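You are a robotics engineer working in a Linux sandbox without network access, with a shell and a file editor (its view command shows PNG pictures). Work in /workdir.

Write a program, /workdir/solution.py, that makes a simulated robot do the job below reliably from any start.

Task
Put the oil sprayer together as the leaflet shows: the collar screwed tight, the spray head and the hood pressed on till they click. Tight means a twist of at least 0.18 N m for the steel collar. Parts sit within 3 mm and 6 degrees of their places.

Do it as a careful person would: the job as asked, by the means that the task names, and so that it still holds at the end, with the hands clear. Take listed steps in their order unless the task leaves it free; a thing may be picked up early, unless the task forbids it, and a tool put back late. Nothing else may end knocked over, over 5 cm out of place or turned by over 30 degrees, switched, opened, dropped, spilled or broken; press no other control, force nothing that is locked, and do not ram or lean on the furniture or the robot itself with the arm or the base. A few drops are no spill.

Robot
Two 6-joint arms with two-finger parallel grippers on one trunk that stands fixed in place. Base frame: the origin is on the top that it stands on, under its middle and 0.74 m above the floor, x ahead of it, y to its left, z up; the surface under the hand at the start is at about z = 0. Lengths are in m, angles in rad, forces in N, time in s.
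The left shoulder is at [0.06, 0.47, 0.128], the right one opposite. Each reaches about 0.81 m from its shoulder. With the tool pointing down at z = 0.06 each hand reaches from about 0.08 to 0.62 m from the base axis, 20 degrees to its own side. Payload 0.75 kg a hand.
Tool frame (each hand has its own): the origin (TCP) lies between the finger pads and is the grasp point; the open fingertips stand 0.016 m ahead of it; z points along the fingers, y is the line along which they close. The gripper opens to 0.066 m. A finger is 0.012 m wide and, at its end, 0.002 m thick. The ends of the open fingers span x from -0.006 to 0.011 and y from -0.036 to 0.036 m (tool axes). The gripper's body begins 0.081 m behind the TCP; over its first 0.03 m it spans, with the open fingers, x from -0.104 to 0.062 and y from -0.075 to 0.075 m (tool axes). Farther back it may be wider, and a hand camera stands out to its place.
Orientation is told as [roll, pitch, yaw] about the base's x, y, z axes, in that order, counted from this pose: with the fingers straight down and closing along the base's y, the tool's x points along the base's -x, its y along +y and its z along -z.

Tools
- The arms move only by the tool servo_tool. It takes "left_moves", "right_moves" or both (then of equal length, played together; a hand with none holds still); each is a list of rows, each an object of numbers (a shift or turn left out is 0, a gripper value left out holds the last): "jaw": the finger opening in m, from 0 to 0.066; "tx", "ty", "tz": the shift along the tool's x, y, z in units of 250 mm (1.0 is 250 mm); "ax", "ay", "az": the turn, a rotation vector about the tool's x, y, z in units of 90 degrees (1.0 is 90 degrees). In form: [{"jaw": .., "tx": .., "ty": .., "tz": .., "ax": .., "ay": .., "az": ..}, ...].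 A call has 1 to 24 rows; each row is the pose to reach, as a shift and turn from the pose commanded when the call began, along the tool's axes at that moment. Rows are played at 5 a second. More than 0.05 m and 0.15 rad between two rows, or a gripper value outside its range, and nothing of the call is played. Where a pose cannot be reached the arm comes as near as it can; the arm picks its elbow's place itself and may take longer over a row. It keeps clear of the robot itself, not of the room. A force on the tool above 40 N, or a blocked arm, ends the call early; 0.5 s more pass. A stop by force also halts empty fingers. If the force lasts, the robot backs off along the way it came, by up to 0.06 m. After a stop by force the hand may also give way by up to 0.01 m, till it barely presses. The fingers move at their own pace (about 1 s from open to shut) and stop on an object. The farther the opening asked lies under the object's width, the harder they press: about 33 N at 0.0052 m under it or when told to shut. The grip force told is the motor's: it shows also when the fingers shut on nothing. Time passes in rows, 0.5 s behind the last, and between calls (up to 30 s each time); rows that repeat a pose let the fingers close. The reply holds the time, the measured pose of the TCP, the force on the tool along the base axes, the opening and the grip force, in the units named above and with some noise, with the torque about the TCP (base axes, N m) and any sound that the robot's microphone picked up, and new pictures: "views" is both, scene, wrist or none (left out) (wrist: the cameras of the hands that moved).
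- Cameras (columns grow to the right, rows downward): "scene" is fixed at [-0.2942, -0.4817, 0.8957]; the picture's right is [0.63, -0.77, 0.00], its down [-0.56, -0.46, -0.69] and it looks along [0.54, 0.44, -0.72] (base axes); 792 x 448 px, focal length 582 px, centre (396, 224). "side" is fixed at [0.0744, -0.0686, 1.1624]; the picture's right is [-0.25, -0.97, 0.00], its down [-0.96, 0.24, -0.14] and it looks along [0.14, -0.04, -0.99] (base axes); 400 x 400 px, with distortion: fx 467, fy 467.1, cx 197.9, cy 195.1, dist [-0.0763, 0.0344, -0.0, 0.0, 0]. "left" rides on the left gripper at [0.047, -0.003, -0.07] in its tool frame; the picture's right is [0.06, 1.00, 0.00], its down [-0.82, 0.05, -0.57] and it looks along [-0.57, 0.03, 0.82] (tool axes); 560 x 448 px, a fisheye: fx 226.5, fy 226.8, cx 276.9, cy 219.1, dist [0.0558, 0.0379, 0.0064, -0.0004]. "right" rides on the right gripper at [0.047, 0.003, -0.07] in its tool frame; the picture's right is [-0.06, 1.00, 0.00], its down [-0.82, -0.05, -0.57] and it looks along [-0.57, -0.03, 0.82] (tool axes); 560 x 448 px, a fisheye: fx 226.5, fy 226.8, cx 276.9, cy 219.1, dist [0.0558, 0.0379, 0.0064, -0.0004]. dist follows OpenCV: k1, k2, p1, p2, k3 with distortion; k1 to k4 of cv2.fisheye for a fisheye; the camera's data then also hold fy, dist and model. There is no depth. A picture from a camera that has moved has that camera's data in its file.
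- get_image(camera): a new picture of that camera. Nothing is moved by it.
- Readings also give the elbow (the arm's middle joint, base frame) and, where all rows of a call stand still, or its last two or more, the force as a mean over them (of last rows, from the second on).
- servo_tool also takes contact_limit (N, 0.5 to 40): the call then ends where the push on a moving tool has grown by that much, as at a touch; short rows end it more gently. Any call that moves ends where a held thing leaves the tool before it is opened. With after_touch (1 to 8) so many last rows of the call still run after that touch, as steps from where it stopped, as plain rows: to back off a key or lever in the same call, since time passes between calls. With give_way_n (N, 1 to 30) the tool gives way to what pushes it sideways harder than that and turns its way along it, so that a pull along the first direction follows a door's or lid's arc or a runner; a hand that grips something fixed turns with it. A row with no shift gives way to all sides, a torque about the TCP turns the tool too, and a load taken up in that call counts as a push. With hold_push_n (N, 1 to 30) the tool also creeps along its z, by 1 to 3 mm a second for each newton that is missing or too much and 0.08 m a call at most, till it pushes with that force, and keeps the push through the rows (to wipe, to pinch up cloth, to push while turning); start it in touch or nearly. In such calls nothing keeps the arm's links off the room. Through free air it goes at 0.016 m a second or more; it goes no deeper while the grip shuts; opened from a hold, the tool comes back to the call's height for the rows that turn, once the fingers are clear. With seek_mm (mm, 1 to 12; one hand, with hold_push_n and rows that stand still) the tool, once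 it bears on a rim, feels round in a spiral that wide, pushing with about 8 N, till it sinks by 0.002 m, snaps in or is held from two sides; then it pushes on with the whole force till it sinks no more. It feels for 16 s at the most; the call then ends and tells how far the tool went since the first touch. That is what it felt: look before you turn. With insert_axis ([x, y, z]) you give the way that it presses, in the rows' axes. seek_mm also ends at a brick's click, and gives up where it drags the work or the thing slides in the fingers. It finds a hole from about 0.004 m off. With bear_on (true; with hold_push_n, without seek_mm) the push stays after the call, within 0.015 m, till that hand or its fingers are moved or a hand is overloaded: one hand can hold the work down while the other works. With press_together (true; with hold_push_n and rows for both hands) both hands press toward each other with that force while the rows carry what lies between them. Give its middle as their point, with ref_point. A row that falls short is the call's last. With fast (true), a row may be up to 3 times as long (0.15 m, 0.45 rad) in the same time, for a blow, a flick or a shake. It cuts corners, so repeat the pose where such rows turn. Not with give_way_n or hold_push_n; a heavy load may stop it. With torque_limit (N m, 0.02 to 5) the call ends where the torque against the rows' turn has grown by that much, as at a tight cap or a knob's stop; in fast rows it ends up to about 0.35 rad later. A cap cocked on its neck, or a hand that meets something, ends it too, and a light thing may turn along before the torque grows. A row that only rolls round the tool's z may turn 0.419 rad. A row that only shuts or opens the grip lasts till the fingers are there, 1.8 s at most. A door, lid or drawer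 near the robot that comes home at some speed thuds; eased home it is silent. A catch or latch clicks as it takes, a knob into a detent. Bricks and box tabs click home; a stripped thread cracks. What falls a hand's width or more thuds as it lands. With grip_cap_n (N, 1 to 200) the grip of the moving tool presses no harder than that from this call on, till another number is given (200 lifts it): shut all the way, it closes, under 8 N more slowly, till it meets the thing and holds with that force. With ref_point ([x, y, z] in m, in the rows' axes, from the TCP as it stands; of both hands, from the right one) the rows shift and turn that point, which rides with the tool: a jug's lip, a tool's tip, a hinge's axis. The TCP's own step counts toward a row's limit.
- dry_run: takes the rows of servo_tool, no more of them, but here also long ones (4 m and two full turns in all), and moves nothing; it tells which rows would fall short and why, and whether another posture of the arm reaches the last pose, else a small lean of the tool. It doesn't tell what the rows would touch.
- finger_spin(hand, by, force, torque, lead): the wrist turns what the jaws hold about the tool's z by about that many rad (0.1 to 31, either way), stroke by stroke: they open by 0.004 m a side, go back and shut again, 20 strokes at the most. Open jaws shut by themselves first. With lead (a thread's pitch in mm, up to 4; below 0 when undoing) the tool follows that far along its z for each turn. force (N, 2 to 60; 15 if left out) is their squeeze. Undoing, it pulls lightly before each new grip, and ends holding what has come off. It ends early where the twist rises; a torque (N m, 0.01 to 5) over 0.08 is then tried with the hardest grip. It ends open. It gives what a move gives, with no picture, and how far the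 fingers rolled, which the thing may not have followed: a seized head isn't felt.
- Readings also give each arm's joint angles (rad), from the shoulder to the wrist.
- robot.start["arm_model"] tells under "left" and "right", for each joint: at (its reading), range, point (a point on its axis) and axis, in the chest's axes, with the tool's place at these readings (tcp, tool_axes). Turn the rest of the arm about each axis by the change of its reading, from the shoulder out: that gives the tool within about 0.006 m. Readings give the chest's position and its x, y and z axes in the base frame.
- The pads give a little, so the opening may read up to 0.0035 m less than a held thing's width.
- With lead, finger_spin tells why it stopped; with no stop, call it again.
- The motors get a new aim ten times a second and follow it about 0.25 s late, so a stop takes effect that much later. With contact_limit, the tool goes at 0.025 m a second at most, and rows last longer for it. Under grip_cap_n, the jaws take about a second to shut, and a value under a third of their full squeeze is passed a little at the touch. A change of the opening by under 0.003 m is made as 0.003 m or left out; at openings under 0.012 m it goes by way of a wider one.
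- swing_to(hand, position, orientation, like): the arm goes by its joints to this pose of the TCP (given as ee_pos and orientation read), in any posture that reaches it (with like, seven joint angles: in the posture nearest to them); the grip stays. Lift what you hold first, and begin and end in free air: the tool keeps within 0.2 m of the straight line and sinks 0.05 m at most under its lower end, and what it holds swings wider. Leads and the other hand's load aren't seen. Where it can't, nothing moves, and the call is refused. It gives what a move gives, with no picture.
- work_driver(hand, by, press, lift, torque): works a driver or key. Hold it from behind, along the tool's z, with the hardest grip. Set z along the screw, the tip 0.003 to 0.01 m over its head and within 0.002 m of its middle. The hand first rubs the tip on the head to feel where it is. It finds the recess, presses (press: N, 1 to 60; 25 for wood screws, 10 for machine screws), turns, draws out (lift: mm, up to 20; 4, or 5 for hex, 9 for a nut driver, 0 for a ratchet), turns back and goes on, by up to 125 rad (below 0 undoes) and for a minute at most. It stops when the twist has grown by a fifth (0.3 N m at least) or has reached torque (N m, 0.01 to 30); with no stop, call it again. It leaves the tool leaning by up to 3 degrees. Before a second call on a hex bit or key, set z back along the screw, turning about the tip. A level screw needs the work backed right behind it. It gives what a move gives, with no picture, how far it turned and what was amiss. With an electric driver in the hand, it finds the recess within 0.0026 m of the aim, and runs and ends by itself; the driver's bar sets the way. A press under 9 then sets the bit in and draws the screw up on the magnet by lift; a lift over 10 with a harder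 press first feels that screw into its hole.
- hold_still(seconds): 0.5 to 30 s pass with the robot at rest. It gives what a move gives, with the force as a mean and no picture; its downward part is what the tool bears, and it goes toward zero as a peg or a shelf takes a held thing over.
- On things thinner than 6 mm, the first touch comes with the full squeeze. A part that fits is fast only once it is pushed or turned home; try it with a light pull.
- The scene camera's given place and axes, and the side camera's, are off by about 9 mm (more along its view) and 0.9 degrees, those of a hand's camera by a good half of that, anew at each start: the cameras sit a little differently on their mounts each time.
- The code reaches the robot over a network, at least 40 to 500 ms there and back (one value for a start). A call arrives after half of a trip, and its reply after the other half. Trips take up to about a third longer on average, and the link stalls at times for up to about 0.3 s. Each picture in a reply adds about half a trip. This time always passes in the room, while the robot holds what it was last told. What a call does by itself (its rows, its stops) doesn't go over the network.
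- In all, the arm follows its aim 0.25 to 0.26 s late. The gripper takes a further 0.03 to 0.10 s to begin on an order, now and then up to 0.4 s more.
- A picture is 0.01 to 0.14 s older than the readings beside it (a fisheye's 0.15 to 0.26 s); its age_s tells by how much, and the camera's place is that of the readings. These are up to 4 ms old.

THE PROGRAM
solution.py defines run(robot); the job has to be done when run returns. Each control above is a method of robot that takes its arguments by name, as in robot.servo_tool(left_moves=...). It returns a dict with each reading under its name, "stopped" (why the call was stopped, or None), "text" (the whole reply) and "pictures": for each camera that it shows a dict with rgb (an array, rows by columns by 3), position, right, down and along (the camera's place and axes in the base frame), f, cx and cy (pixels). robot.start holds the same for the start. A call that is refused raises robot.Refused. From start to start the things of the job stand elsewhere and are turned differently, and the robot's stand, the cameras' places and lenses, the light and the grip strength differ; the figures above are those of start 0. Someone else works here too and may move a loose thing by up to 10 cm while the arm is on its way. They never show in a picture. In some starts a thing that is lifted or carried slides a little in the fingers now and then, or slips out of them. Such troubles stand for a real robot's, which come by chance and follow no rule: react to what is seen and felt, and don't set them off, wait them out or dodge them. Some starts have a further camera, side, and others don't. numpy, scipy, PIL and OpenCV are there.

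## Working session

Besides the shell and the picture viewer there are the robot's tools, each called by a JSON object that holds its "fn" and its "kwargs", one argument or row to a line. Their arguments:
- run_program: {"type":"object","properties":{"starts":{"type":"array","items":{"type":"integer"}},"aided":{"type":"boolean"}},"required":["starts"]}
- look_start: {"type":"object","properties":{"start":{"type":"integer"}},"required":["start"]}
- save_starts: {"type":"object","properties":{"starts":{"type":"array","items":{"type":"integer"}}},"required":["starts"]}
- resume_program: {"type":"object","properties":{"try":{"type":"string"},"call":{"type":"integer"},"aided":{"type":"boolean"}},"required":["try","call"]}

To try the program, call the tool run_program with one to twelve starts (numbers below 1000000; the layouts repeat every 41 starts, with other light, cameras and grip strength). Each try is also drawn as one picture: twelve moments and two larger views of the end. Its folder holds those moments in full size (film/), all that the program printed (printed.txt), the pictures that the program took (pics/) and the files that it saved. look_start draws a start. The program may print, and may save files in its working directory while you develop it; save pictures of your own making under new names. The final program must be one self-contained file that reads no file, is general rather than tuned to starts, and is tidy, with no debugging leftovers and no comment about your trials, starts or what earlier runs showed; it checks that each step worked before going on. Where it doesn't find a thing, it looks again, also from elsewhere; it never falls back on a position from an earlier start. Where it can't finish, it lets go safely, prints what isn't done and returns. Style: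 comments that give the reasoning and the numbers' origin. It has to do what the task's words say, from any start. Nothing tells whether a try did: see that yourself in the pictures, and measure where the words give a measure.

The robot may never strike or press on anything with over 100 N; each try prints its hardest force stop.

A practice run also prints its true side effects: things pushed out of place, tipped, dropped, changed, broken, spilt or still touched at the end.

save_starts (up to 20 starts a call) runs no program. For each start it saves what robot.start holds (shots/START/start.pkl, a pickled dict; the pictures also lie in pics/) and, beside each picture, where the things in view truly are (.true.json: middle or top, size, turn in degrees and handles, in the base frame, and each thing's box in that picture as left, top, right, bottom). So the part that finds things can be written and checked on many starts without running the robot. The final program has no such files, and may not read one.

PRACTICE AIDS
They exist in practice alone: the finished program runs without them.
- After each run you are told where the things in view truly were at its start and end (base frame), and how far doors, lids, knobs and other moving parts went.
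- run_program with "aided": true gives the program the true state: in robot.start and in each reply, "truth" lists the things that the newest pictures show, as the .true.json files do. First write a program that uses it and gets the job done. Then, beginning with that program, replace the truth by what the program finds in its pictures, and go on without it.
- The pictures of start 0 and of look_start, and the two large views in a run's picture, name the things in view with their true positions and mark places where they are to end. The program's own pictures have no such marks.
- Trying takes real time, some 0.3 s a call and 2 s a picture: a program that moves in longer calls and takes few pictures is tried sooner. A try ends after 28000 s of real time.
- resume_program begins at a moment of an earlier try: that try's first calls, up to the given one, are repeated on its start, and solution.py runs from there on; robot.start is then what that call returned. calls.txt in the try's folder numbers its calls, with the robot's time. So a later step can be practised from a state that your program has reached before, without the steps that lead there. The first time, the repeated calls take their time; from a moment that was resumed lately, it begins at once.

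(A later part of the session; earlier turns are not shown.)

```bash
cd /workdir; cat src/60_plan.py
```

```text
# ---------------------------------------------------------------- planning

PAD = np.array([0.0025, 0.0, 0.010])      # where the pads touch: on their middle line, 6 mm from the tips
HOVER = 0.05      # a hand comes down on a part, and takes it up, over this height
LOW = 0.02        # the bottle is carried lower, as it is of glass
FALL = 0.04       # the farthest that a part is let slide into the bottle

# Balls (x, y, z, radius) that cover the hand behind the fingers with 5 mm to spare: the
# jaws' rail, their motor, the camera, the box opposite it, the wrist.
HAND_BODY = np.array([(x, y, -0.086, 0.019) for x in (-0.008, 0.008) for y in np.linspace(-0.063, 0.063, 7)]
                     + [(-0.013, 0, -0.114, 0.036), (0.05, 0, -0.082, 0.019), (0.032, 0, -0.1, 0.024),
                        (-0.088, 0, -0.117, 0.039), (-0.055, 0, -0.12, 0.026), (0, 0, -0.16, 0.048), (0, 0, -0.2, 0.05)])
_SECTIONS = np.array([[(x, y, z) for x in (x0, (x0 + x1) / 2, x1) for y in ys] for z, x0, x1, ys in FINGER])
FINGER_POINTS = np.concatenate([np.linspace(a, b, 2, endpoint=False) for a, b in zip(_SECTIONS, _SECTIONS[1:])]).reshape(-1, 3)
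FINGER_BALLS = np.array([(0.003, 0.002, 0.009, 0.009), (0.002, 0.006, -0.005, 0.013), (0, 0.012, -0.025, 0.021),
                         (0.002, 0.015, -0.05, 0.028)])
NO_BALLS = np.zeros((0, 4))


class Grip:
    """A way to hold a part: at this height and width (mm), the fingers' direction this many
    degrees from its axis at least and at most. `drop`: how far above its seat it is let
    go (mm), so that the fingers stay over the bottle's rim. If that is more than FALL, the
    grip only serves to move the part."""

    def __init__(self, height, width, least, most, drop=0):
        self.height, self.width, self.drop = height / 1000, width / 1000, drop / 1000
        self.angles = [np.radians(a) for a in range(-180, 180, 10) if least <= abs(a) <= most]

    def held(self, shape, angle):
        axes = ry(np.pi + angle)
        return Placed(shape, PAD - self.height * axes[:, 2], axes)


GRIPS = {BOTTLE: [Grip(103.5, 34, 0, 90), Grip(73, 52, 0, 90)],                      # neck, body
         FILTER: [Grip(87, 33, 0, 30, drop=15), Grip(68, 25, 50, 100, drop=37),       # flange, tube
                  Grip(35, 25, 70, 110, drop=70)],
         PUMP: [Grip(99, 16, 0, 80, drop=1), Grip(72, 16.5, 70, 100, drop=28)],       # hub, body
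         HEAD: [Grip(12.5, 20, 0, 100), Grip(8.5, 20, 100, 180)],                     # from its top, from its foot
         COLLAR: [Grip(13.5, 44, 0, 180)], HOOD: [Grip(20, 38, 0, 180)]}

# A pose with the readings from which the hand comes to it; a way to carry a part from one
# stance to another; and who turns the collar while who holds the bottle.
Stance = namedtuple("Stance", "cost place axes above", defaults=(np.inf, None, None, None))
Carry = namedtuple("Carry", "cost arm grip opening held take put", defaults=(np.inf,) + (None,) * 6)
Screwing = namedtuple("Screwing", "cost arm turn hold")
STROKE = 2.4      # rad; short enough for the turning hand's box to stay away from the holding hand
COLLAR_GRIP = GRIPS[COLLAR][0].height      # high on its 20.5 mm band, which keeps the two hands apart


def cheapest(choices):
    return min(choices, key=lambda choice: choice[0])


def skin(thing):
    """Points all over a part, as balls without radius."""
    part = thing.shape.part
    rings = np.r_[part.profile, (part.walls[:, :2] + part.walls[:, 2:]) / 2]
    angle = np.linspace(0, 2 * np.pi, 8, endpoint=False)[:, None]
    points = np.dstack(np.broadcast_arrays(rings[:, 1] * np.cos(angle), rings[:, 1] * np.sin(angle), rings[:, 0]))
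    points = thing.origin + points.reshape(-1, 3) @ thing.axes.T
    return np.c_[points, 0 * points[:, 0]]


def arm_balls(arm, q, gap, coarse=False):
    """Balls that cover forearm, hand and fingers at these readings. `coarse` takes a
    few large ones for the fingers, which is close enough between the two arms."""
    place, axes = arm.pose(q)
    finger = (FINGER_BALLS if coarse else np.c_[FINGER_POINTS, 0 * FINGER_POINTS[:, 0]]) + [0, gap / 2, 0, 0]
    balls = np.r_[HAND_BODY, finger, finger * [1, -1, 1, 1]]
    balls[:, :3] = place + balls[:, :3] @ axes.T
    elbow, wrist = arm.chain(q)[:2]
    return np.r_[balls, np.c_[np.linspace(elbow, wrist, 6), np.full(6, 0.045)]]


def apart(balls, others):
    """The least gap between two sets of balls."""
    return (cdist(balls[:, :3], others[:, :3]) - others[:, 3] - balls[:, 3:]).min(initial=1.0)


def tool_poses(thing, held):
    """The tool's poses, all round a part's axis, at which it holds the part like this."""
    for spin in np.linspace(0, 2 * np.pi, 24, endpoint=False):
        axes = thing.axes @ rz(spin) @ held.axes.T
        yield thing.origin - axes @ held.origin, axes


def strain(arm, q):
    """How awkward a posture is: nearly stretched, the wrist nearly straight or much
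    twisted, or a joint near its end."""
    spare = np.minimum(q - arm.limit[:, 0], arm.limit[:, 1] - q)
    return (3 * max(0.9 - q[2], 0) + 6 * max(0.35 - abs(q[4]), 0) + 0.2 * abs(q[3]) + 0.05 * abs(q[5])
            + 3 * np.maximum(0.3 - spare, 0).sum())


def parked(arm):
    """Readings with the arm folded above its own side of the table."""
    return np.array([-0.35 * arm.side, -0.55, 1.95, 0.0, 1.74, 0.0])


DETOURS = [(0.06, 0.0), (0.12, 0.0), (0.19, 0.0), (0.0, 0.07), (0.06, 0.11)]


def drawn_back(arm, q, rise, back):
    """Readings with the tool higher and back along its fingers, and as much nearer to the
    shoulder as the reach demands."""
    place, axes = arm.pose(q)
    inward = unit((arm.shoulder - place) * [1, 1, 0])
    for pull in np.arange(0, 0.2, 0.02):
        moved = arm.solve(place + rise * UP - back * axes[:, 2] + pull * inward, axes, q)
        if moved is not None and moved[2] > min(q[2], 0.8) - 0.05:
            return moved
    return q


class Planner(Bench):
    """Chooses poses and routes. A choice has a cost; about 1 is a slight drawback."""

    def stance(self, arm, poses, gap, rise=HOVER, back=0.0, without=(), others=NO_BALLS):
        """The best of these poses to come to from `rise` higher and `back` behind it.
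        `without`: parts that do not count as in the way; `others`: balls that do."""
        best = Stance()
        for place, axes in poses:
            away = rise * UP - back * axes[:, 2]
            top = arm.solve(place + away, axes, EASY, 0.1)
            low = None if top is None else arm.solve(place, axes, top, 0.1)
            if low is None or np.abs(top - low).max() > 0.3 + 6 * norm(away):
                continue
            cost = max(strain(arm, top), strain(arm, low)) + 3 * abs(axes[2, 1])
            # Once may be chance, but a posture that keeps bringing trouble is given up.
            cost += sum(who is arm and norm(q - top) < 0.5 for who, q in self.mishaps) ** 2
            if cost < best.cost:
                balls = arm_balls(arm, low, gap)
                swept = np.concatenate([balls + np.r_[shift, 0] for shift in np.linspace(0 * away, away, 3)])
                room = min(self.room(swept, without, ground=False).min(), apart(arm_balls(arm, low, gap, True), others))
                # The fingertips have to come close to what a part rests on, so that gap counts less.
                ground = min(self.things[BOARD].distance(balls[:, :3]) - balls[:, 3]).clip(max=min(balls[:, 2] - balls[:, 3]))
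                cost += 0.02 / room + 0.005 / ground if min(room, ground) > 0.0015 else np.inf
                best = cheapest([best, Stance(cost, place, axes, top)])
        return best

    def route(self, arm, goal):
        """The shortest route that leaves room, by way of poses above or behind both ends, or
        of the parking pose; None if there is none."""
        other = self.rig.other(arm)
        others = arm_balls(other, other.q, other.gap, True)
        if other.load:
            # A touch would knock the part out of the other hand, and it may have swung: so it
            # counts as thick all along as at its widest, and 5 mm more.
            held = other.load.carried(*other.pose())
            others = np.r_[others, [np.r_[held.at(height), held.shape.part.radius + 0.005]
                                    for height in np.linspace(0, held.shape.length, 9)]]
        stops = [arm.q, goal, parked(arm)] + [drawn_back(arm, q, rise, back) for q in (arm.q, goal) for rise, back in DETOURS]

        def room(q):
            balls = arm_balls(arm, q, arm.gap)
            if arm.load:
                balls = np.r_[balls, skin(arm.load.carried(*arm.pose(q)))]
            return min(self.room(balls).min(), apart(arm_balls(arm, q, arm.gap, True), others))

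        least = min(room(arm.q) - 0.003, room(goal) - 0.003, 0.003)

        @cache
        def leg(a, b):
            path = arm.joint_path(stops[b], stops[a]) if np.abs(stops[b] - stops[a]).max() > 1e-3 else []
            gaps = np.array([room(q) for q in path])
            return 0.1 * len(path) + np.sum(np.where(gaps > least, (np.maximum(0.025 - gaps, 0) / 0.015) ** 3, np.inf)), path

        count, best = len(DETOURS), (np.inf, None)
        routes = [(0, first, *middle, last, 1) for first in (0, *range(3, 3 + count)) for middle in ((), (2,))
                  for last in (1, *range(3 + count, 3 + 2 * count))]
        for route in routes:
            cost, path = 0.0, []
            for a, b in zip(route, route[1:]):
                if a != b and cost < best[0]:
                    # A row's rest at each corner keeps the arm from cutting it.
                    cost, path = cost + leg(a, b)[0] + 0.3, path + leg(a, b)[1] + [stops[b]]
            best = cheapest([best, (cost, path)])
            if best[0] < 0.11 * len(path):
                break
        return best[1]

    def carry(self, thing, goal, mounting=False, cramped=False):
        """The best arm and grip to take a part from where it rests to `goal`. If it is too
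        cramped there for any, the jaws open less and the hand may tip to a side."""
        part, best = thing.shape.part, Carry()
        # Once the collar is on, it covers the bottle's neck.
        grips = GRIPS[part][1:] if part is BOTTLE and COLLAR in thing.shape.seats else GRIPS[part]
        for arm, (grip, angle) in product(self.rig.arms, [(grip, angle) for grip in grips for angle in grip.angles]):
            # A cap is pressed on from above: a leaning wrist would have to bear the push.
            if mounting and (grip.drop > FALL or part in CAPS and abs(angle) > 0.55):
                continue
            held, drop = grip.held(thing.shape, angle), grip.drop * mounting
            # Fingers that grip under a flange have to get past it.
            width = max(grip.width, 2 * part.profile[part.profile[:, 0] > grip.height, 1].max())
            opening, tip = min(width + (0.008 if cramped else 0.018), OPEN), 0.75 if cramped else 0.3
            ends = [(thing, HOVER, [part]), (goal, LOW if part is BOTTLE else HOVER, [part])]
            if mounting:
                ends[1] = goal.moved(drop * UP), ENTRY[part] + 0.012 - REST[part] - drop, [part, BOTTLE]
            cost, stances = 50 * drop + 4 * cramped, []
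            for at, rise, without in ends:
                # Those poses count whose fingers point at most level, and the steeper the better.
                poses = [pose for pose in tool_poses(at, held) if pose[1][2, 2] < 0.1 and abs(pose[1][2, 1]) < tip]
                if poses and cost < best.cost:
                    stances.append(self.stance(arm, poses, opening, rise, without=without))
                    cost += stances[-1].cost + 2 * (1 + max(pose[1][2, 2] for pose in poses))
            if len(stances) == 2 and cost < best.cost:
                best = Carry(cost, arm, grip, opening, held, *stances)
        return best if best.arm or cramped else self.carry(thing, goal, mounting, True)

    def mounting(self, thing):
        """The best way to take a part straight onto the bottle."""
        goal = self.things[BOTTLE].origin + REST[thing.shape] * UP
        return self.carry(thing, Placed(thing.shape, goal, np.eye(3)), True)

    def detour(self, part):
        """The best way to set a part down so that it is easier to mount, and what that costs
        in all. A hand turns a part by a quarter at most, so one that is upside down is laid
        on its side first, and stood up in a second go; so is one that lies awkwardly."""
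        thing, best = self.things[part], (np.inf, Carry())
        ways = [LYING] if part is PUMP or way_of(thing) == INVERTED else [STANDING, LYING]
        for way, spot in product(ways, self.free_spots(part, 3)):
            if way != ways[0] and (best[0] < 12 or way_of(thing) == STANDING):
                break
            for yaw in np.arange(0, 2 * np.pi, np.pi / 4) if way == LYING else [0.0]:
                goal = resting(part, way, spot, yaw)
                carry = self.carry(thing, goal)
                if carry.cost < best[0]:
                    on = (self.mounting(goal).cost if part is PUMP or way == STANDING
                          else self.carry(goal, resting(part, STANDING, spot)).cost + 2)
                    best = cheapest([best, (carry.cost + min(on, 20), carry)])
        return best

    def free_spots(self, part, count):
        """Spots on the board, 4 cm or more apart, that both hands reach with ease and that
        leave room round the standing bottle, or round any other part even if it lies; the
        best come first."""
        size = part.radius if part is BOTTLE else max(part.length / 2, part.radius)
        spots = np.array([(x, y, BOARD_TOP) for x in np.arange(0.14, 0.34, 0.01) for y in np.arange(-0.2, 0.201, 0.01)])
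        low, high = (self.room(np.c_[spots + up * UP, 0 * spots[:, 0]], [part], ground=False) - size for up in (0.015, 0.09))
        far = np.max([norm((spots - arm.shoulder)[:, :2]) for arm in self.rig.arms], 0)
        cost = (0.03 / np.maximum(low, 1e-4) + 0.05 / np.maximum(high, 1e-4) + 30 * np.maximum(0.2 - spots[:, 0], 0)
                + (50 if part is BOTTLE else 5) * np.maximum(far - 0.51, 0))
        cost[self.things[BOARD].distance(spots - UP) > -size - 0.01] = np.inf
        for _ in range(count):
            spot = spots[cost.argmin()]
            cost[norm(spots - spot) < 0.04] = np.inf
            yield spot

    def over_bottle(self, arm, height):
        """The stance in which a hand grips from straight above what is at this height on the bottle."""
        place = self.things[BOTTLE].origin + (height + PAD[2]) * UP
        return self.stance(arm, [(place, attitude(yaw)) for yaw in np.arange(0, 2 * np.pi, 0.2)], OPEN, without=[BOTTLE])

    def screwing(self):
        """The best stances for the hand that turns the collar and for the one that holds the
        bottle. That one lies nearly level, its camera just over the board and its box just
        under the other hand."""
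        foot, choices = self.things[BOTTLE].origin, []
        poses = [(foot + height * UP - 0.004 * attitude(yaw, lean)[:, 2], attitude(yaw, lean))
                 for yaw in np.arange(0, 2 * np.pi, 0.2) for lean, height in ((-1.4, 0.061), (-1.47, 0.068), (-1.52, 0.072))]
        for arm in self.rig.arms:
            turning = self.over_bottle(arm, REST[COLLAR] + COLLAR_GRIP)
            if turning.cost < np.inf:
                low = arm.solve(turning.place - (REST[COLLAR] - HOME[COLLAR]) * UP, turning.axes, turning.above)
                swept = np.concatenate([arm_balls(arm, low + roll * np.eye(6)[5], 0.056, True)
                                        for roll in np.linspace(-STROKE / 2, STROKE / 2, 7)])
                room = self.room(swept, [BOTTLE]).min()
                # The hands come close here, so their balls count without the 5 mm to spare.
                hold = self.stance(self.rig.other(arm), poses, OPEN, 0.0, 0.06, [BOTTLE], swept - [0, 0, 0, 0.01])
                choices.append(Screwing(turning.cost + hold.cost + (0.02 / room if room > 0 else np.inf), arm, turning, hold))
        return cheapest(choices + [Screwing(np.inf, None, None, None)])

    def outlook(self, foot, steps):
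        """What these steps of the job would cost with the bottle standing there."""
        real, self.things = self.things, dict(self.things)
        seats, cost = dict(real[BOTTLE].shape.seats), 0.0
        for part in steps:
            self.things[BOTTLE] = Placed(Stack(seats), foot, np.eye(3))
            if part in self.things:
                cost += min(self.mounting(self.things[part]).cost, 8)      # 8: about what a detour costs
                del self.things[part]
            if part is COLLAR:
                cost += self.screwing().cost
            seats[part] = HOME[part]
        self.things = real
        return cost

    def lookouts(self, arm, point, others=NO_BALLS):
        """Two postures in which a hand's camera is level with a point and sees it from
        directions well apart, the nearer one first. `others`: balls to keep clear of."""
        found = []
        for yaw, lean, far in product(np.arange(0, 2 * np.pi, 0.2), (-0.9, -1.2, -1.5), (0.135, 0.165)):
            axes = attitude(yaw, lean)
            place = point - far * rz(yaw)[:, 0] + 0.01 * UP - axes @ arm.mount[0]
            stance = self.stance(arm, [(place, axes)], OPEN, 0, others=others)
            if stance.cost < np.inf:
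                found.append((stance.cost + 30 * far, yaw, stance.above))
        if not found:
            raise Trouble("there is no place to watch from")
        first, second = min(product(found, repeat=2),
                            key=lambda two: two[0][0] + two[1][0] + 1.5 / (np.sin(two[0][1] - two[1][1]) ** 2 + 0.05))
        say('lookouts',round(first[1],1),round(second[1],1),'cost %.1f %.1f'%(first[0],second[0])) #dev
        return sorted((first[2], second[2]), key=lambda q: norm(q - arm.q))
```

```bash
cd /workdir; cat src/80_job.py; ls runs/044_start200/ runs/044_start200/film | head -50
```

```text
# ---------------------------------------------------------------- the job

PITCH, THREAD = 0.003, 4 * np.pi      # the collar sinks 6 mm in two turns
# The wrist reads about a quarter more than it gives, and 0.04 N m of friction on top. So
# this reading is some 0.3 N m at the collar: well over 0.18, and half of what the pads can give.
TIGHT = 0.45
TRIES = 12      # enough to recover from a mishap or two with each of the five parts


class Job(Hands):
    def __init__(self, rig):
        super().__init__(rig)
        self.seats = {}          # the parts on the bottle, with the heights of their feet
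        self.turned = 0.0        # how far the collar has been screwed on
        self.carried = None      # the latest Carry, with the stance in which the part was taken
        self.views = []          # those for the calibration, until it has worked
        self.background = None   # a chart's planes with the edges of what is no part

    @property
    def todo(self):
        """The parts that are not home yet, in the leaflet's order."""
        return [part for part in PARTS[1:] if self.seats.get(part) != HOME[part]]

    # -- looking round

    def survey(self, number):
        """Looks over the table with both hands and finds what is on it. Each further survey
        is taken from other places, and from higher, as the sprayer has grown."""
        shift = np.array([0.02 * np.cos(2.4 * number), 0.04 * np.sin(2.4 * number), 0.03]) * (number > 0)
        views = []
        for arm in self.rig.arms:
            arm.open(OPEN)
            arm.follow(arm.joint_path(parked(arm)))
        for arm in self.rig.arms:
            for q in survey_angles(arm, shift):
                arm.follow(arm.joint_path(q))
                views.append(arm.look())
            arm.follow(arm.joint_path(parked(arm)))
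        if BOARD not in self.things:
            self.views += views
            self.find_furniture(self.views, calibrate(self.rig.arms, self.views))
            self.views = []
        self.find_things(views, again=number > 0)

    def find_things(self, views, again):
        """The part that was last in work may be on the table, or on the bottle: home, resting,
        or caught on its last edge. The bottle is looked for in each of these shapes."""
        chart = Chart(views)
        self.things = {BOARD: self.things[BOARD], BLOCK: self.find_block(chart)}
        # The edges of board, leaflet and grain can pass for a lying part, so once known they are left out.
        if self.background is not None:
            chart.planes -= self.background
        part = next(iter(self.todo), None) if self.carried else None
        self.seats.pop(part, None)
        heights = sorted({HOME[part], REST[part], EDGES[part][-1]}) if part else []
        stacks = [Stack(self.seats)] + [Stack({**self.seats, part: height}) for height in heights]

        def missing():
            return [shape for shape in FOUND if shape not in (*self.things, *self.seats)]

        def look_for(shapes, share):
            for shape in shapes:
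                self.search(stacks if shape is BOTTLE else [shape], chart, share * FOUND[shape])

        look_for(missing(), 1.0)
        if self.background is None and not missing():
            bare = [self.things[shape].distance(on_grid(self.things[shape].middle[2])) > 0.015 for shape in PARTS]
            self.background = np.float16(chart.planes) * np.all(bare, 0).reshape(GRID.shape[:2])
        # What stands in glare or has fallen over shows less well. On looking again a fainter
        # match will do, now that the places of all that is plain are ruled out.
        look_for([shape for shape in missing() if again and shape is not part], FAINT)
        if part and BOTTLE in self.things:
            seen = self.things[BOTTLE]
            self.things[BOTTLE] = Placed(stacks[0], seen.origin, seen.axes)
            on_it = self.mouth_votes(part, views) > 0 if part in INNER else part in seen.shape.seats
            if on_it and part not in self.things:
                self.note_on_bottle(part, seen.shape.seats.get(part, REST[part]), views)
            elif part not in self.things:
                look_for([part], FAINT)
        if missing():
            raise Trouble(f"the {missing()[0].name} was not found")

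    def mouth_votes(self, part, views):
        """The votes of the views for the filter tube or the pump being the last thing put into the bottle."""
        bottle = Placed(BOTTLE, self.things[BOTTLE].origin, self.things[BOTTLE].axes)
        say('mouth',part.name,np.round(darkness(bottle, 0.004, 0.022, views),2)) #dev
        return filter_on_top(bottle, views) * (1 if part is FILTER else -1)

    def note_on_bottle(self, part, height, views):
        """A part that is caught counts as loose, and so does a cap that has not clicked: it will
        be taken off and put on anew. The collar is home only once it has been felt to be tight."""
        if self.rig.clicked if part in CAPS else height <= REST[part]:
            self.set_seat(part, height + 0.0005 if part is COLLAR else HOME[part])
        else:
            bottle = self.things[BOTTLE]
            guess = Placed(part, bottle.at(height), bottle.axes)
            self.things[part] = fit(guess, nearest_views(views, guess.middle),
                                    freedom(0.003 * np.eye(3), 0.08 * np.eye(3)[:2]), guess.middle)
        say('on bottle',part.name,height,part in self.things) #dev

    def set_seat(self, part, height):
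        self.seats[part] = height
        foot = self.things[BOTTLE].origin
        self.things[BOTTLE] = resting(Stack(self.seats), STANDING, np.r_[foot[:2], self.floor(foot)])

    # -- the steps

    def place_bottle(self):
        """Moves the bottle to where both hands can work on it, unless it is well placed."""
        bottle = self.things[BOTTLE]
        reach = max(norm((bottle.origin - arm.shoulder)[:2]) for arm in self.rig.arms)
        choices = [(self.outlook(bottle.origin, self.todo), None)] if way_of(bottle) == STANDING and reach < 0.57 else []
        for spot in self.free_spots(BOTTLE, 4):
            carry = self.carry(bottle, resting(bottle.shape, STANDING, spot))
            choices.append((self.outlook(spot, self.todo) + carry.cost + 3 * bool(self.seats), carry))
        say('bottle',[(round(c,1),k and k.put and k.put.place[:2]) for c,k in choices]) #dev
        cost, carry = cheapest(choices)
        if cost == np.inf:
            raise Trouble("there is no place to work on the bottle")
        if carry:
            self.move(carry)

    def pick(self, part):
        """Takes a part in a grip in which it can be mounted. Where that is awkward, the part is
        first set down elsewhere or another way up; each time, a little more awkwardness is borne."""
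        for bearable in range(6, 12):
            carry = self.mounting(self.things[part])
            cost, first = self.detour(part) if carry.cost > bearable else (np.inf, None)
            with suppress(OtherEnd):
                if cost < carry.cost:
                    self.move(first)
                elif carry.arm:
                    say('mount',part.name,'cost %.1f'%carry.cost,carry.arm.name,carry.grip.height,carry.held.axis) #dev
                    self.take(carry)
                    return carry
                else:
                    break
        raise Trouble(f"the {part.name} cannot be taken where it is")

    def mount(self, part):
        """Takes a part from the table and puts it on the bottle."""
        self.rig.clicked = False
        carry = self.pick(part)
        arm, watcher = carry.arm, self.rig.other(carry.arm)
        self.insert(arm, REST[part] + carry.grip.drop, self.bring(carry))
        # Wide open, the fingers cannot take a flange up with them.
        self.release(arm, OPEN)
        # An inner part shows in the bottle's mouth. With an outer one the bottle's outline has to
        # fit better than without it; or nearly as well with the head, which adds little to it.
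        without = self.sight(watcher)[1] * (0.85 if part is HEAD else 1)
        self.set_seat(part, HOME[part] if part in CAPS else REST[part])
        seen = self.sight(watcher)[1]
        if seen < GLIMPSED or (self.look_in(arm, part) <= 0 if part in INNER else seen < without):
            del self.seats[part]
            raise Trouble(f"the {part.name} is not seen on the bottle")

    def look_in(self, arm, part):
        """The vote for an inner part being in the bottle. A hand that leans does not see into
        the mouth; then one goes straight over it, as it will for turning the collar."""
        vote = self.mouth_votes(part, [arm.look()])
        if vote:
            return vote
        stances = {hand: self.over_bottle(hand, REST[COLLAR] + COLLAR_GRIP) for hand in self.rig.arms}
        arm = min(stances, key=lambda hand: stances[hand].cost + (hand is not arm))
        if stances[arm].cost == np.inf:
            return 0
        self.park(self.rig.other(arm))
        self.travel(arm, stances[arm].above)
        return self.mouth_votes(part, [arm.look()])

    def screw(self):
        """Screws the collar tight while the other hand holds the bottle."""
        cost, arm, turning, hold = self.screwing()
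        if cost == np.inf:
            raise Trouble("there is no room to hold the bottle")
        holder = self.rig.other(arm)
        say('screw cost %.1f'%cost,arm.name,hold.place,hold.axes[:,2]) #dev
        self.park(arm)
        for hand in (holder, arm):
            hand.open(OPEN)
        self.travel(holder, hold.above)
        self.confirm(self.things[BOTTLE], self.sight(holder)[1], GLIMPSED)
        holder.way_out = holder.pose()
        holder.line(hold.place, hold.axes, 0.012)
        holder.shut()
        st(holder,'holds') #dev
        if not holder.holds(2 * BOTTLE.radius):
            raise Trouble("the bottle is not between the fingers")
        # The collar's axis has to be the wrist's, or it would be swung round.
        self.come_down(arm, turning, BOTTLE, self.seats[COLLAR] + COLLAR_GRIP, PAD * UP)
        self.tighten(arm, arm.q[5])
        self.set_seat(COLLAR, HOME[COLLAR])
        self.release(arm)
        self.park(arm)
        self.release(holder)

    def stroke(self, arm, start, by):
        """Takes a new grip at the roll `start` and turns the collar, until the twist rises.
        With 16 N the pads slip at 0.35 N m, which spares the thread when the stop comes late."""
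        back = np.linspace(0, start - arm.q[5], 8)[1:]
        arm.servo([row(jaw=0.056)] * 2 + [row(swing=roll * UP, jaw=0.056) for roll in back])
        arm.shut(16)
        if not arm.holds(2 * COLLAR.radius):
            raise Trouble("the collar is not between the fingers")
        # The first stroke bears down a little, so that the thread takes.
        sink = PITCH * by / (2 * np.pi) + 0.0015 * (self.turned < STROKE / 2)
        start = arm.q[5]
        reply = arm.servo([row(share * sink * UP, share * by * UP) for share in np.linspace(0, 1, 25)[1:]],
                          torque_limit=0.12 if by > 0 else 0.5)
        self.turned += arm.q[5] - start
        self.set_seat(COLLAR, REST[COLLAR] - PITCH * np.clip(self.turned, 0, THREAD - 0.5) / (2 * np.pi))
        say('stroke turned %.2f'%self.turned,'twist',arm.twist,'gap %.1f'%(arm.gap*1000),arm.pose()[0]*1000,bool(reply['stopped'])) #dev
        return bool(reply["stopped"]) or arm.twist > 0.2

    def tighten(self, arm, middle):
        """Turns the collar in strokes about the roll `middle`, until it is tight."""
        enough = TIGHT
        for _ in range(20):
            before = self.turned
            if not self.stroke(arm, middle - STROKE / 2, STROKE):
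                continue
            if self.turned > THREAD - 2:
                # With the full grip, each small step adds up to 0.1 N m.
                for _ in range(16):
                    arm.servo([row(swing=0.025 * UP)] * 2, grip_cap_n=200)
                    say('twist',arm.twist) #dev
                    if arm.twist > enough:
                        return
                # The pads have slipped with the full grip, so less will do in the next one.
                enough = 0.8 * TIGHT
            elif self.turned < before + 0.3:
                # It binds before the thread's end even in a new grip, so it is cocked: undo it.
                for _ in range(int(self.turned / STROKE) + 2):
                    self.stroke(arm, middle + STROKE / 2, -STROKE)
                self.turned = 0.0
        raise Trouble("the collar does not go tight")

    def assemble(self):
        """Does the steps that are left."""
        self.place_bottle()
        for part in self.todo:
            dump(self) #dev
            if part not in self.seats:
                self.mount(part)
                self.turned = 0.0
            dump(self) #dev
            if part is COLLAR:
                self.screw()

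    def clear_hands(self):
        """Empties both hands and parks them. A part that has entered its place is let go
        there; any other is set down on the board."""
        for arm in sorted(self.rig.arms, key=lambda arm: -arm.pose()[0][2]):
            part = arm.load and arm.holds(self.carried.grip.width) and arm.load.shape.part
            if part and part not in self.seats and not (arm.way_out and self.entered(arm)):
                self.put_back(arm)
            elif arm.way_out or arm.load:
                self.release(arm)
            self.park(arm)

    def entered(self, arm):
        part = arm.load.shape
        return part in ENTRY and self.foot(arm) < ENTRY[part] - 0.006 and self.off_axis(arm) < 0.005


def run(robot):
    job, done = Job(Rig(robot)), False
    for number in range(TRIES):
        try:
            if number:
                job.clear_hands()
            # The last two tries only serve to let go safely.
            if not done and number < TRIES - 2:
                job.survey(number)
                dump(job) #dev
                job.assemble()
                done = True
                job.clear_hands()
            break
        except Trouble as trouble:
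            say('TROUBLE',trouble); dump(job) #dev
            print(f"Trouble: {trouble}.")
            job.mishaps.append(job.heading)
    left = ", ".join(part.name for part in job.todo) or "the last check"
    print("The oil sprayer is put together." if done else f"Not done: {left}.")
runs/044_start200/:
calls.txt
film
film.png
log.pkl
notes.pkl
out.txt
pics
printed.txt
solution.py
states.pkl

runs/044_start200/film:
00_0s.png
01_23s.png
02_58s.png
03_87s.png
04_160s.png
05_204s.png
06_298s.png
07_404s.png
08_604s.png
09_744s.png
10_975s.png
11_1051s.png
```

```bash
cd /workdir; cat src/70_hands.py; cat src/50_bench.py
```

```text
# ---------------------------------------------------------------- handling

# The least quality of a close look's fit that counts as seeing a thing: an empty place gives
# about 0.05, the thing 0.13 or more. Less will do for the bottle in a single view, as the
# room shows through its glass.
SEEN, GLIMPSED = 0.09, 0.07


def fit_side(bottle, view, others):
    """Fits the bottle in a view from the side. To a leaning hand it shows 1.5 mm high, give or
    take as much; with more freedom the fit would take a thread for the rim. The search over
    distance and the camera's roll as well can miss, so it also starts from one without them."""
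    ahead = unit((bottle.origin - view.centre) * [1, 1, 0])
    spread = freedom([0.0025 * cross(ahead, UP), 0.0013 * UP, 0.0025 * ahead], [0.012 * ahead])
    top, guess = bottle.at(bottle.shape.length), bottle.moved(0.0015 * UP)
    rough = fit(guess, [view], spread[:2], top, others)
    return max(fit(guess, [view], spread, top, others), fit(rough, [view], spread * [[0.5], [0.5], [1], [1]], top, others),
               key=lambda seen: seen.quality)


class Hands(Planner):
    """The moves that the job is made of."""

    def travel(self, arm, goal):
        """Where a route straightens the wrist, the arm may stop short; it goes on from there."""
        self.heading = arm, goal
        for _ in range(3):
            if np.abs(goal - arm.q).max() < 0.02:
                return
            path = self.route(arm, goal)
            if path is not None:
                with suppress(FellShort):
                    return arm.follow(path)
        raise Trouble(f"there is no free way for the {arm.name} arm")

    def park(self, arm):
        self.travel(arm, parked(arm))

    def withdraw(self, arm):
        """Goes straight back to where the hand came from."""
        if arm.way_out:
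            arm.line(*arm.way_out, 0.012)
        arm.way_out, arm.bias = None, np.zeros(3)

    def release(self, arm, gap=None):
        arm.open(gap)
        arm.load = None
        self.withdraw(arm)

    def confirm(self, thing, quality, least):
        """Checks that a close look shows a thing at its place. Where it was missed before, a
        survey has found it since; so it merely shows badly, and half the quality will do."""
        if quality < least * (0.5 if any(norm(thing.middle - spot) < 0.006 for spot in self.missed) else 1):
            self.missed.append(thing.middle)
            raise Trouble(f"the {thing.shape.name} is not seen at its place")

    def come_down(self, arm, stance, part, height, offset):
        """Comes down on a part, looking again on the way, until the point `offset` of the
        tool is on the part's axis at this height."""
        self.travel(arm, stance.above)
        thing, axes, views = self.things[part], stance.axes, []
        for rise, doubt in ((0.015, 0.004), (0.0, 0.0015)):
            views.append(arm.look())
            seen = self.refit(thing, views, doubt)
            note('down',part,seen,thing) #dev
            self.confirm(thing, seen.quality, SEEN)
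            if seen.axis @ thing.axis < 0:
                self.things[part] = seen
                self.withdraw(arm)
                raise OtherEnd(f"the {part.name} is the other way round")
            if way_of(thing) == LYING:
                axes = turn(cross(thing.axis, seen.axis)) @ axes
            thing = self.things[part] = seen
            place = thing.at(height) - axes @ offset
            arm.way_out = place + HOVER * UP, axes
            arm.line(place + rise * UP, axes, 0.012)
        arm.settle(place, axes)

    def take(self, carry):
        """Picks a part up."""
        arm, grip, part = carry.arm, carry.grip, carry.held.shape.part
        self.park(self.rig.other(arm))
        arm.open(carry.opening)
        self.come_down(arm, carry.take, part, grip.height, PAD)
        arm.shut()
        st(arm,'gripped') #dev
        if not arm.holds(grip.width):
            raise Trouble(f"the {part.name} is not between the fingers")
        arm.load = carry.held
        self.carried = carry._replace(take=Stance(0, *arm.pose(), carry.take.above))
        del self.things[part]
        if part is BOTTLE:
            arm.way_out = arm.way_out[0] - (HOVER - LOW) * UP, arm.way_out[1]
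        self.withdraw(arm)

    def still_holds(self, arm):
        if not arm.holds(self.carried.grip.width):
            raise Trouble(f"the {self.carried.held.shape.name} has slipped")

    def set_down(self, arm, stance):
        """Sets down what the hand holds; a millimetre too deep, so that it surely stands."""
        self.travel(arm, stance.above)
        self.still_holds(arm)
        arm.way_out = stance.place + HOVER * UP, stance.axes
        arm.line(stance.place + 0.01 * UP, stance.axes, 0.012)
        arm.line(stance.place - 0.001 * UP, stance.axes, 0.004)
        thing = arm.load.carried(stance.place, stance.axes)
        self.release(arm)
        # A round part may have turned in the fingers, so its spin is set anew.
        spot = np.r_[thing.middle[:2], self.floor(thing.middle)]
        self.things[thing.shape.part] = resting(thing.shape, way_of(thing), spot, yaw_of(thing))

    def put_back(self, arm):
        """Sets the held part down the way up that it was, on a free spot if there is one. It
        may have swung in the fingers, so the hand's old pose is only the last resort."""
        was = self.carried.held.carried(self.carried.take.place, self.carried.take.axes)
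        goals = [resting(was.shape, way_of(was), spot, yaw_of(was)) for spot in self.free_spots(was.shape.part, 3)]
        stances = [self.stance(arm, tool_poses(goal, arm.load), arm.opening) for goal in goals]
        self.withdraw(arm)
        self.park(self.rig.other(arm))
        self.set_down(arm, cheapest(stances + [self.carried.take._replace(cost=20)]))

    def move(self, carry):
        """Takes a part to another place on the board."""
        part = carry.held.shape.part
        say('move',part.name,'cost %.1f'%carry.cost,carry.arm.name,carry.grip.height,carry.held.axis,'to',carry.put.place) #dev
        self.take(carry)
        self.set_down(carry.arm, carry.put)
        seen = self.refit(self.things[part], [carry.arm.look()])
        note('set',part,seen,self.things[part]) #dev
        self.confirm(self.things[part], seen.quality, SEEN)
        self.things[part] = seen.moved((self.things[part].middle - seen.middle) * UP)

    def sight(self, watcher, others=(), rise=0.0):
        """A view of the bottle from the side, and how well the bottle shows, `rise` above its place.
        The camera's own place is uncertain by some mm, so it is set by where the bottle's top shows."""
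        view, bottle = watcher.look(), self.things[BOTTLE].moved(rise * UP)
        seen = fit_side(bottle, view, others)
        note('sight',BOTTLE,seen,bottle,[view],others) #dev
        view.centre = view.centre + bottle.at(bottle.shape.length) - seen.at(bottle.shape.length)
        return view, seen.quality

    def watch(self, arm, lookouts, doubt):
        """Finds the part that an arm holds over the bottle, in the other hand's views from one
        or two lookouts, and returns the views."""
        watcher, bottle, sights = self.rig.other(arm), self.things[BOTTLE], []
        for q in lookouts:
            self.travel(watcher, q)
            place, axes = arm.pose()
            fingers = Placed(Fingers(arm.gap), place, axes)
            sights.append(self.sight(watcher, [fingers]))
        self.still_holds(arm)
        views, qualities = zip(*sights)
        both = len(views) == 2
        if both:
            self.confirm(bottle, np.mean(qualities), SEEN)

        def spread(shifts, turns=()):
            """A single view tells nothing about the distance, nor about a lean toward it."""
            ahead = unit((bottle.origin - views[0].centre) * [1, 1, 0])
            return freedom(shifts, turns) if both else freedom([shift - shift @ ahead * ahead for shift in shifts],
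                                                               [swing @ ahead * ahead for swing in turns])

        # A part can slide between the pads and swing about the line between them. A long one
        # is held by a narrow rim or hub, so it can lean toward a pad as well.
        shifts, turns, leans = doubt * np.eye(3), [12 * doubt * axes[:, 0], 12 * doubt * axes[:, 1]], (0, 0.12, -0.12)
        if arm.load.shape.length < 0.05:
            # The fingers cover much of a short part, but their own edges are plain. They tell
            # where the hand truly is; and the part is midway between them.
            fingers = fit(fingers, views, spread(shifts), place, [arm.load.carried(place, axes)])
            say('fingers',np.round((fingers.origin-place)*1000,1)) #dev
            arm.bias, place = arm.bias + fingers.origin - place, fingers.origin
            shifts, turns[0], leans = doubt * (axes * [0.5, 0.12, 0.7]).T, turns[0] / 4, (0,)
        held, pad, others = arm.load.carried(place, axes), place + axes @ PAD, [fingers, bottle]
        # The room's edges can pass for the head's. Its green tells that it is there, and how high;
        # sideways the two fits count alike, as a flank may be white with glare.
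        green = fit(held, views, spread(shifts, turns), pad, others, green=True) if held.shape is HEAD else None
        if green:
            held, shifts = held.moved((green.middle - held.middle) * UP), shifts * [1, 1, 0.3]
        # A wide swing is believed only if it fits better by more than fits scatter.
        swings = product(leans, (0, 0.12, -0.12, 0.25, -0.25), [0]) if both else [(0, 0, 0)]
        fits = [fit(held.swung(axes @ swing, pad), views, spread(shifts, turns), pad, others) for swing in swings]
        seen = max(fits, key=lambda seen: seen.quality + 0.04 * (seen is fits[0]))
        if green:
            seen = seen.moved((green.middle - seen.middle) / 2)
        note('watch%d'%len(views),held.shape,seen,held,views,others) #dev
        if both and (green or seen).quality < SEEN:
            raise Trouble(f"the {held.shape.name} is not seen between the fingers")
        arm.load = seen.gripped(place, axes)
        return views

    def aimed(self, arm, height):
        """The pose in which the held part is upright on the bottle's axis, its foot at this height."""
        axes = arm.pose()[1]
        axes = turn(cross(axes @ arm.load.axis, UP)) @ axes
        return self.things[BOTTLE].origin + height * UP - axes @ arm.load.origin, axes

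    def foot(self, arm):
        """The height of the held part's foot over the bottle's."""
        return self.things[BOTTLE].local(arm.load.carried(*arm.pose()).origin)[2]

    def off_axis(self, arm):
        return norm(self.things[BOTTLE].local(arm.load.carried(*arm.pose()).origin)[:2])

    def bring(self, carry):
        """Takes the held part over the bottle. Returns the lookouts for the other hand."""
        arm, part, bottle = carry.arm, carry.held.shape, self.things[BOTTLE]
        self.travel(arm, carry.put.above)
        # From the side, the room's edges can pass for the bare glass; from above they cannot.
        if part is FILTER and carry.put.axes[2, 2] < -0.8:
            seen = fit(bottle, [arm.look()], freedom(0.003 * np.eye(3)[:2]), bottle.middle, [arm.load.carried(*arm.pose())])
            note('over',BOTTLE,seen,bottle) #dev
            self.confirm(bottle, seen.quality, GLIMPSED)
        path = arm.line_path(carry.put.place, carry.put.axes, 0.02)
        others = np.concatenate([arm_balls(arm, q, OPEN, True) for q in [arm.q] + path])
        # For the collar the bottle's neck has to be in the picture too.
        return self.lookouts(self.rig.other(arm), bottle.at(ENTRY[part] - 0.02 * (part is COLLAR)), others)

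    def sink(self, arm, height):
        """Lowers the held part to this height, and tells whether it got there. The arm is soft,
        so a part that catches stays high; stages of 16 mm keep its push under 20 N."""
        stop = np.inf
        while stop > height and self.foot(arm) > height + 0.002:
            stop = max(self.foot(arm) - 0.016, height)
            arm.line(*self.aimed(arm, stop), 0.0035)
            say('lower %.3f'%stop,np.round(self.things[BOTTLE].local(arm.load.carried(*arm.pose()).origin)*1000,1),arm.force) #dev
            if self.foot(arm) > stop + 0.005:
                return False
        return True

    def poise(self, arm, edge):
        """Holds a part 4 mm over an edge, and tells whether it got there. What counts is its
        foot, or the point of it that is level with the bottle's rim."""
        there = self.sink(arm, edge + 0.005)
        if there:
            arm.settle(*self.aimed(arm, edge + 0.004), arm.load.at(max(BOTTLE.length - edge, 0)))
            say('poised',np.round(self.things[BOTTLE].local(arm.load.carried(*arm.pose()).origin)*1000,1)) #dev
        return there

    def line_up(self, arm, lookouts):
        """Holds a part just over its entry. Tells whether it is seen within 2 mm of the
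        bottle's axis; if it is farther off, the two looks disagree."""
        part = arm.load.shape
        lookouts = sorted(lookouts, key=lambda q: norm(q - self.rig.other(arm).q))
        views, bottle, aside = self.watch(arm, lookouts, 0.003), self.things[BOTTLE], np.zeros(3)
        if part is COLLAR:
            # The views were set by the pump, which can sit 3.5 mm off the neck's axis. The collar
            # has 1 mm of play round the neck and 2 mm round the pump, so the neck counts double.
            neck = Placed(NECK, bottle.origin, bottle.axes)
            neck = fit(neck, views, freedom(0.0012 * np.eye(3)[:2]), neck.middle, [bottle])
            aside = 2 / 3 * (neck.origin - bottle.origin)
            say('neck q %.2f'%neck.quality,np.round(aside*1500,1)) #dev
        arm.way_out = self.aimed(arm, ENTRY[part] + 0.012)
        self.poise(arm, ENTRY[part])
        self.watch(arm, lookouts[1:], 0.001)
        say('off %.1f'%(self.off_axis(arm)*1000)) #dev
        if self.off_axis(arm) > 0.002:
            return False
        arm.bias = arm.bias - aside
        return True

    def lower(self, arm, height):
        """Lowers the held part past each of its edges, and tells whether it got down to this height."""
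        return (all(self.poise(arm, edge) and self.sink(arm, max(edge - 0.008, height)) for edge in EDGES[arm.load.shape])
                and self.sink(arm, height))

    def snap_on(self, arm):
        """Presses the held cap home, harder each time up to the 30 N that a push fit may
        need; the way that it has yet to go adds up to 8 N. Tells whether it clicked."""
        part = arm.load.shape
        for force in (12, 19, 26):
            arm.press(*self.aimed(arm, HOME[part]), force)
            say('press',force,self.rig.clicked,np.round(self.things[BOTTLE].local(arm.load.carried(*arm.pose()).origin)*1000,1),arm.force) #dev
            # One that is still above its last edge sits on that, and more force would cock it.
            if self.rig.clicked or self.foot(arm) > EDGES[part][-1] - 0.001:
                break
        return self.rig.clicked

    def insert(self, arm, height, lookouts):
        """Brings the held part down to this height on the bottle, and a cap on till it clicks.
        One that catches is lifted and lined up anew."""
        part, watcher = arm.load.shape, self.rig.other(arm)
        for _ in range(4):
            if self.line_up(arm, lookouts) and self.lower(arm, height) and (part not in CAPS or self.snap_on(arm)):
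                return self.still_holds(arm)
            if part in CAPS and self.rig.clicked:
                return self.still_holds(arm)
            low = arm.pose()
            arm.line(*arm.way_out, 0.006)
            # If the bottle shows clearly better as high as the collar has come up, the thread
            # has taken hold after all.
            rise = (arm.pose()[0] - low[0])[2]
            if part is COLLAR and self.sight(watcher, rise=rise)[1] > 1.2 * self.sight(watcher)[1]:
                say('came up') #dev
                return arm.line(*low, 0.003)
        raise Trouble(f"the {part.name} does not go in")

# ---------------------------------------------------------------- what stands where

# Poses from which a hand looks over the table: x, y to its own side, z, yaw toward the
# other side, lean, and a tip sideways. They move every joint, as the calibration needs.
SURVEY = [(0.22, 0.30, 0.24, 0.0, 0.0, 0.0), (0.24, 0.18, 0.20, -0.6, 0.5, 0.3), (0.26, 0.20, 0.20, 0.0, 0.5, 0.4),
          (0.27, 0.03, 0.21, 0.1, -0.1, -0.1), (0.27, 0.10, 0.20, 0.7, 0.4, 0.0), (0.24, 0.30, 0.21, 0.9, -0.5, 0.0),
          (0.26, 0.10, 0.20, 1.6, 0.5, 0.0), (0.20, 0.04, 0.24, 2.1, 0.0, 0.0), (0.28, -0.02, 0.20, 2.7, 0.5, 0.0),
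          (0.29, 0.23, 0.20, 3.2, 0.5, -0.3)]
EASY = np.array([0, 0, 0, 0, 1.5, 0])      # picks the posture with the wrist bent down
# The ways in which each part is looked for, with a weight that favours the usual one.
# An upside-down head or hood has the outline of a standing one.
WAYS = {BOTTLE: {STANDING: 1.0, LYING: 1.0}, FILTER: {STANDING: 1.0, LYING: 0.8}, PUMP: {LYING: 1.0, STANDING: 1.0},
        COLLAR: {STANDING: 1.0, INVERTED: 0.7, LYING: 0.7}, HEAD: {STANDING: 1.0, LYING: 1.0},
        HOOD: {STANDING: 1.0, LYING: 0.8}}
# The least merit at which a search counts as having found a part: about half of what the
# part itself gives. The plainest parts come first, so that they are not taken for the others.
FOUND = {HOOD: 0.15, HEAD: 0.2, FILTER: 0.16, BOTTLE: 0.015, PUMP: 0.07, COLLAR: 0.07}
FAINT = 0.3      # the share of that merit which the grain of bare wood seldom reaches
LEAFLET_SLOPE = 0.58      # it leans back by 30 degrees


def survey_angles(arm, shift):
    """The readings for the survey's poses, each moved by `shift`."""
    angles = [arm.solve(np.array([x, y * arm.side, z]) + shift, attitude(-arm.side * yaw, lean) @ rx(arm.side * tip), EASY)
              for x, y, z, yaw, lean, tip in SURVEY]
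    return [q for q in angles if q is not None and q[2] > 0.35]      # not with the elbow stretched


def darkness(thing, inner, outer, views):
    """How much darker a thing's top is at one radius than at another, as a logarithm, in
    each view that looks into it."""
    angle = np.linspace(0, 2 * np.pi, 12, endpoint=False)
    ring = np.c_[np.cos(angle), np.sin(angle), 0 * angle] @ thing.axes.T
    centre, steps = thing.at(thing.shape.length), []
    for view in views:
        pixels = view.project(centre + np.array([inner, outer])[:, None, None] * ring)
        if unit(view.centre - centre) @ thing.axis > 0.35 and sample(view.free, pixels).min() > 0:
            steps.append(np.diff(np.log(np.median(sample(view.rgb, pixels).mean(-1), 1) + 10))[0])
    return np.array(steps)


def open_on_top(cap, views):
    """The votes of the views for a cap's opening at the end that is taken for its top."""
    bore = cap.shape.rings[-1, 1]
    return np.sum(darkness(cap, 0.4 * bore, (bore + cap.shape.radius) / 2, views) - 0.2)


def filter_on_top(thing, views):
    """The votes of the views for the filter tube's bore at a thing's top. Against what lies
    round it, its darkness is 1.5, or 0.6 when the flange glares; that of the pump and of the
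    empty bottle's mouth stays under 0.2."""
    return np.sum(darkness(thing, 0.004, 0.022, views) - 0.4)


class Bench:
    """The things on the table, as last seen."""

    def __init__(self, rig):
        self.rig, self.things, self.leaflet = rig, {}, None
        self.heading = (None, None)      # the arm that travelled last, and to which readings
        self.mishaps = []                # the headings at which there was trouble
        self.missed = []                 # the places at which a close look has missed a thing

    def find_furniture(self, views, points):
        """Finds board and leaflet, and levels the frame by the board."""
        board = Chart(views).peaks([Placed(BOARD, np.zeros(3), rz(yaw)) for yaw in np.arange(-0.3, 0.31, 0.02)])[0]
        board = fit(board, views, freedom(np.diag([0.004, 0.004, 0.003]), np.diag([0.01, 0.01, 0.015])), board.origin)
        if board.quality < 0.3:
            raise Trouble("the board was not found")
        self.rig.level = turn(cross(board.axis, UP))
        self.rig.lift = board.origin * [1, 1, 0] - self.rig.level @ board.origin
        self.things[BOARD] = board.carried(self.rig.lift, self.rig.level)
        for view in views:
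            view.locate()
        # The leaflet's print gives hundreds of matched points on one sloping plane.
        x, y, z = (points @ self.rig.level.T + self.rig.lift).T
        above = (z > 0.03) & (z < 0.26) & (x > 0.3) & (np.abs(y) < 0.4)
        planes = [(np.sum(np.abs(feet - foot) < 0.005), foot, slant) for slant in np.linspace(-0.2, 0.2, 11)
                  for feet in [(x - LEAFLET_SLOPE * z - slant * y)[above]] for foot in np.arange(0.25, 0.7, 0.003)]
        self.leaflet = max(planes)[1:]

    def find_block(self, chart):
        block = chart.peaks([Placed(BLOCK, BOARD_TOP * UP, rz(yaw)) for yaw in np.arange(0, 2 * np.pi, 0.1)])[0]
        return fit(block, nearest_views(chart.views, block.middle),
                   freedom(np.diag([0.004, 0.004, 0.001]), [0.06 * UP]), block.origin)

    def floor(self, spots):
        """The height of the table or the board under these spots."""
        spots = np.asarray(spots)[..., :2]
        board = self.things[BOARD]
        return BOARD_TOP * (np.abs((spots - board.origin[:2]) @ board.axes[:2, :2]) < BOARD.half).all(-1)

    def room(self, balls, without=(), ground=True):
        """The gap between each ball (x, y, z, radius) and the nearest thing."""
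        points = balls[:, :3]
        x, y, z = points.T
        foot, slant = self.leaflet
        # The mast stands at the origin and leans back from 0.2 m up.
        gaps = [(foot + slant * y + LEAFLET_SLOPE * z - x) / np.hypot(1, LEAFLET_SLOPE),
                np.hypot(x + 0.3 * np.maximum(z - 0.2, 0), y) - 0.055]
        # The robot lets no hand come within 8 cm of a shoulder or its pedestal.
        gaps += [norm(np.c_[x, y, np.maximum(z, arm.shoulder[2])] - arm.shoulder) - 0.085 for arm in self.rig.arms]
        gaps += [thing.distance(points) for shape, thing in self.things.items() if shape not in (BOARD, *without)]
        if ground:
            gaps += [z, self.things[BOARD].distance(points)]
        return np.min(gaps, 0) - balls[:, 3]

    def screens(self, part):
        """The other things that may hide a part."""
        return [thing for shape, thing in self.things.items() if shape not in (BOARD, BOTTLE, part)]

    def refit(self, thing, views, doubt=0.003):
        """Fits a part that rests on something."""
        turns = [30 * doubt * UP, 0.03 * thing.axes[:, 1]] if way_of(thing) == LYING else []
        thing = fit(thing, nearest_views(views, thing.middle), freedom(np.diag([doubt, doubt, 0.001]), turns),
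                    thing.middle, self.screens(thing.shape.part), green=thing.shape is HEAD)
        # A cap looks alike from both ends but for its opening.
        if thing.shape in CAPS and open_on_top(thing, views) > open_on_top(thing.flipped(), views):
            return thing.flipped()
        return thing

    def search(self, shapes, chart, least):
        """Notes the best match for a part in any of these shapes, and in any way in which it
        can rest, if it has this merit at least."""
        part, found = shapes[0].part, [(0.0, None)]
        cells = np.c_[on_grid(0.03), np.full(GRID.size // 2, 0.008)]      # no part is thinner about its middle
        foot, slant = self.leaflet
        reachable = np.all([norm(GRID - arm.shoulder[:2]) > 0.15 for arm in self.rig.arms]
                           + [GRID[..., 0] > 0, GRID[..., 0] < foot + slant * GRID[..., 1] - 0.005], 0)
        for way, prior in WAYS[part].items():
            # The board's edges pass for a lying glass, so that is the last resort.
            if part is BOTTLE and max(merit for merit, _ in found) > FOUND[BOTTLE]:
                break
            # The block has holes for the two long parts to stand in.
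            without = (part, BLOCK) if way == STANDING and part in INNER else (part,)
            allowed = reachable & (self.room(cells, without, ground=False) > 0).reshape(reachable.shape)
            yaws = np.arange(0, 2 * np.pi, min(0.015 / part.length, 0.4)) if way == LYING else [0.0]
            for shape, level in product(shapes, (0.0, BOARD_TOP)):
                for guess in chart.peaks([resting(shape, way, level * UP, yaw) for yaw in yaws],
                                         allowed & (self.floor(GRID) == level), 4 if way == LYING else 2):
                    thing = self.refit(guess, chart.views)
                    # The pump, standing in the block, has a flange like the filter tube's, and as high.
                    if not (part is FILTER and way == STANDING and filter_on_top(thing, chart.views) < 0):
                        found.append((prior * thing.quality * guess.quality, thing))
        merit, thing = max(found, key=lambda pair: pair[0])
        say('search',part.name,'merit %.3f'%merit,thing and (way_of(thing),thing.middle,round(float(thing.quality),2),getattr(thing.shape,'seats',{}).values())) #dev
        if merit > least:
            self.things[part] = thing
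```

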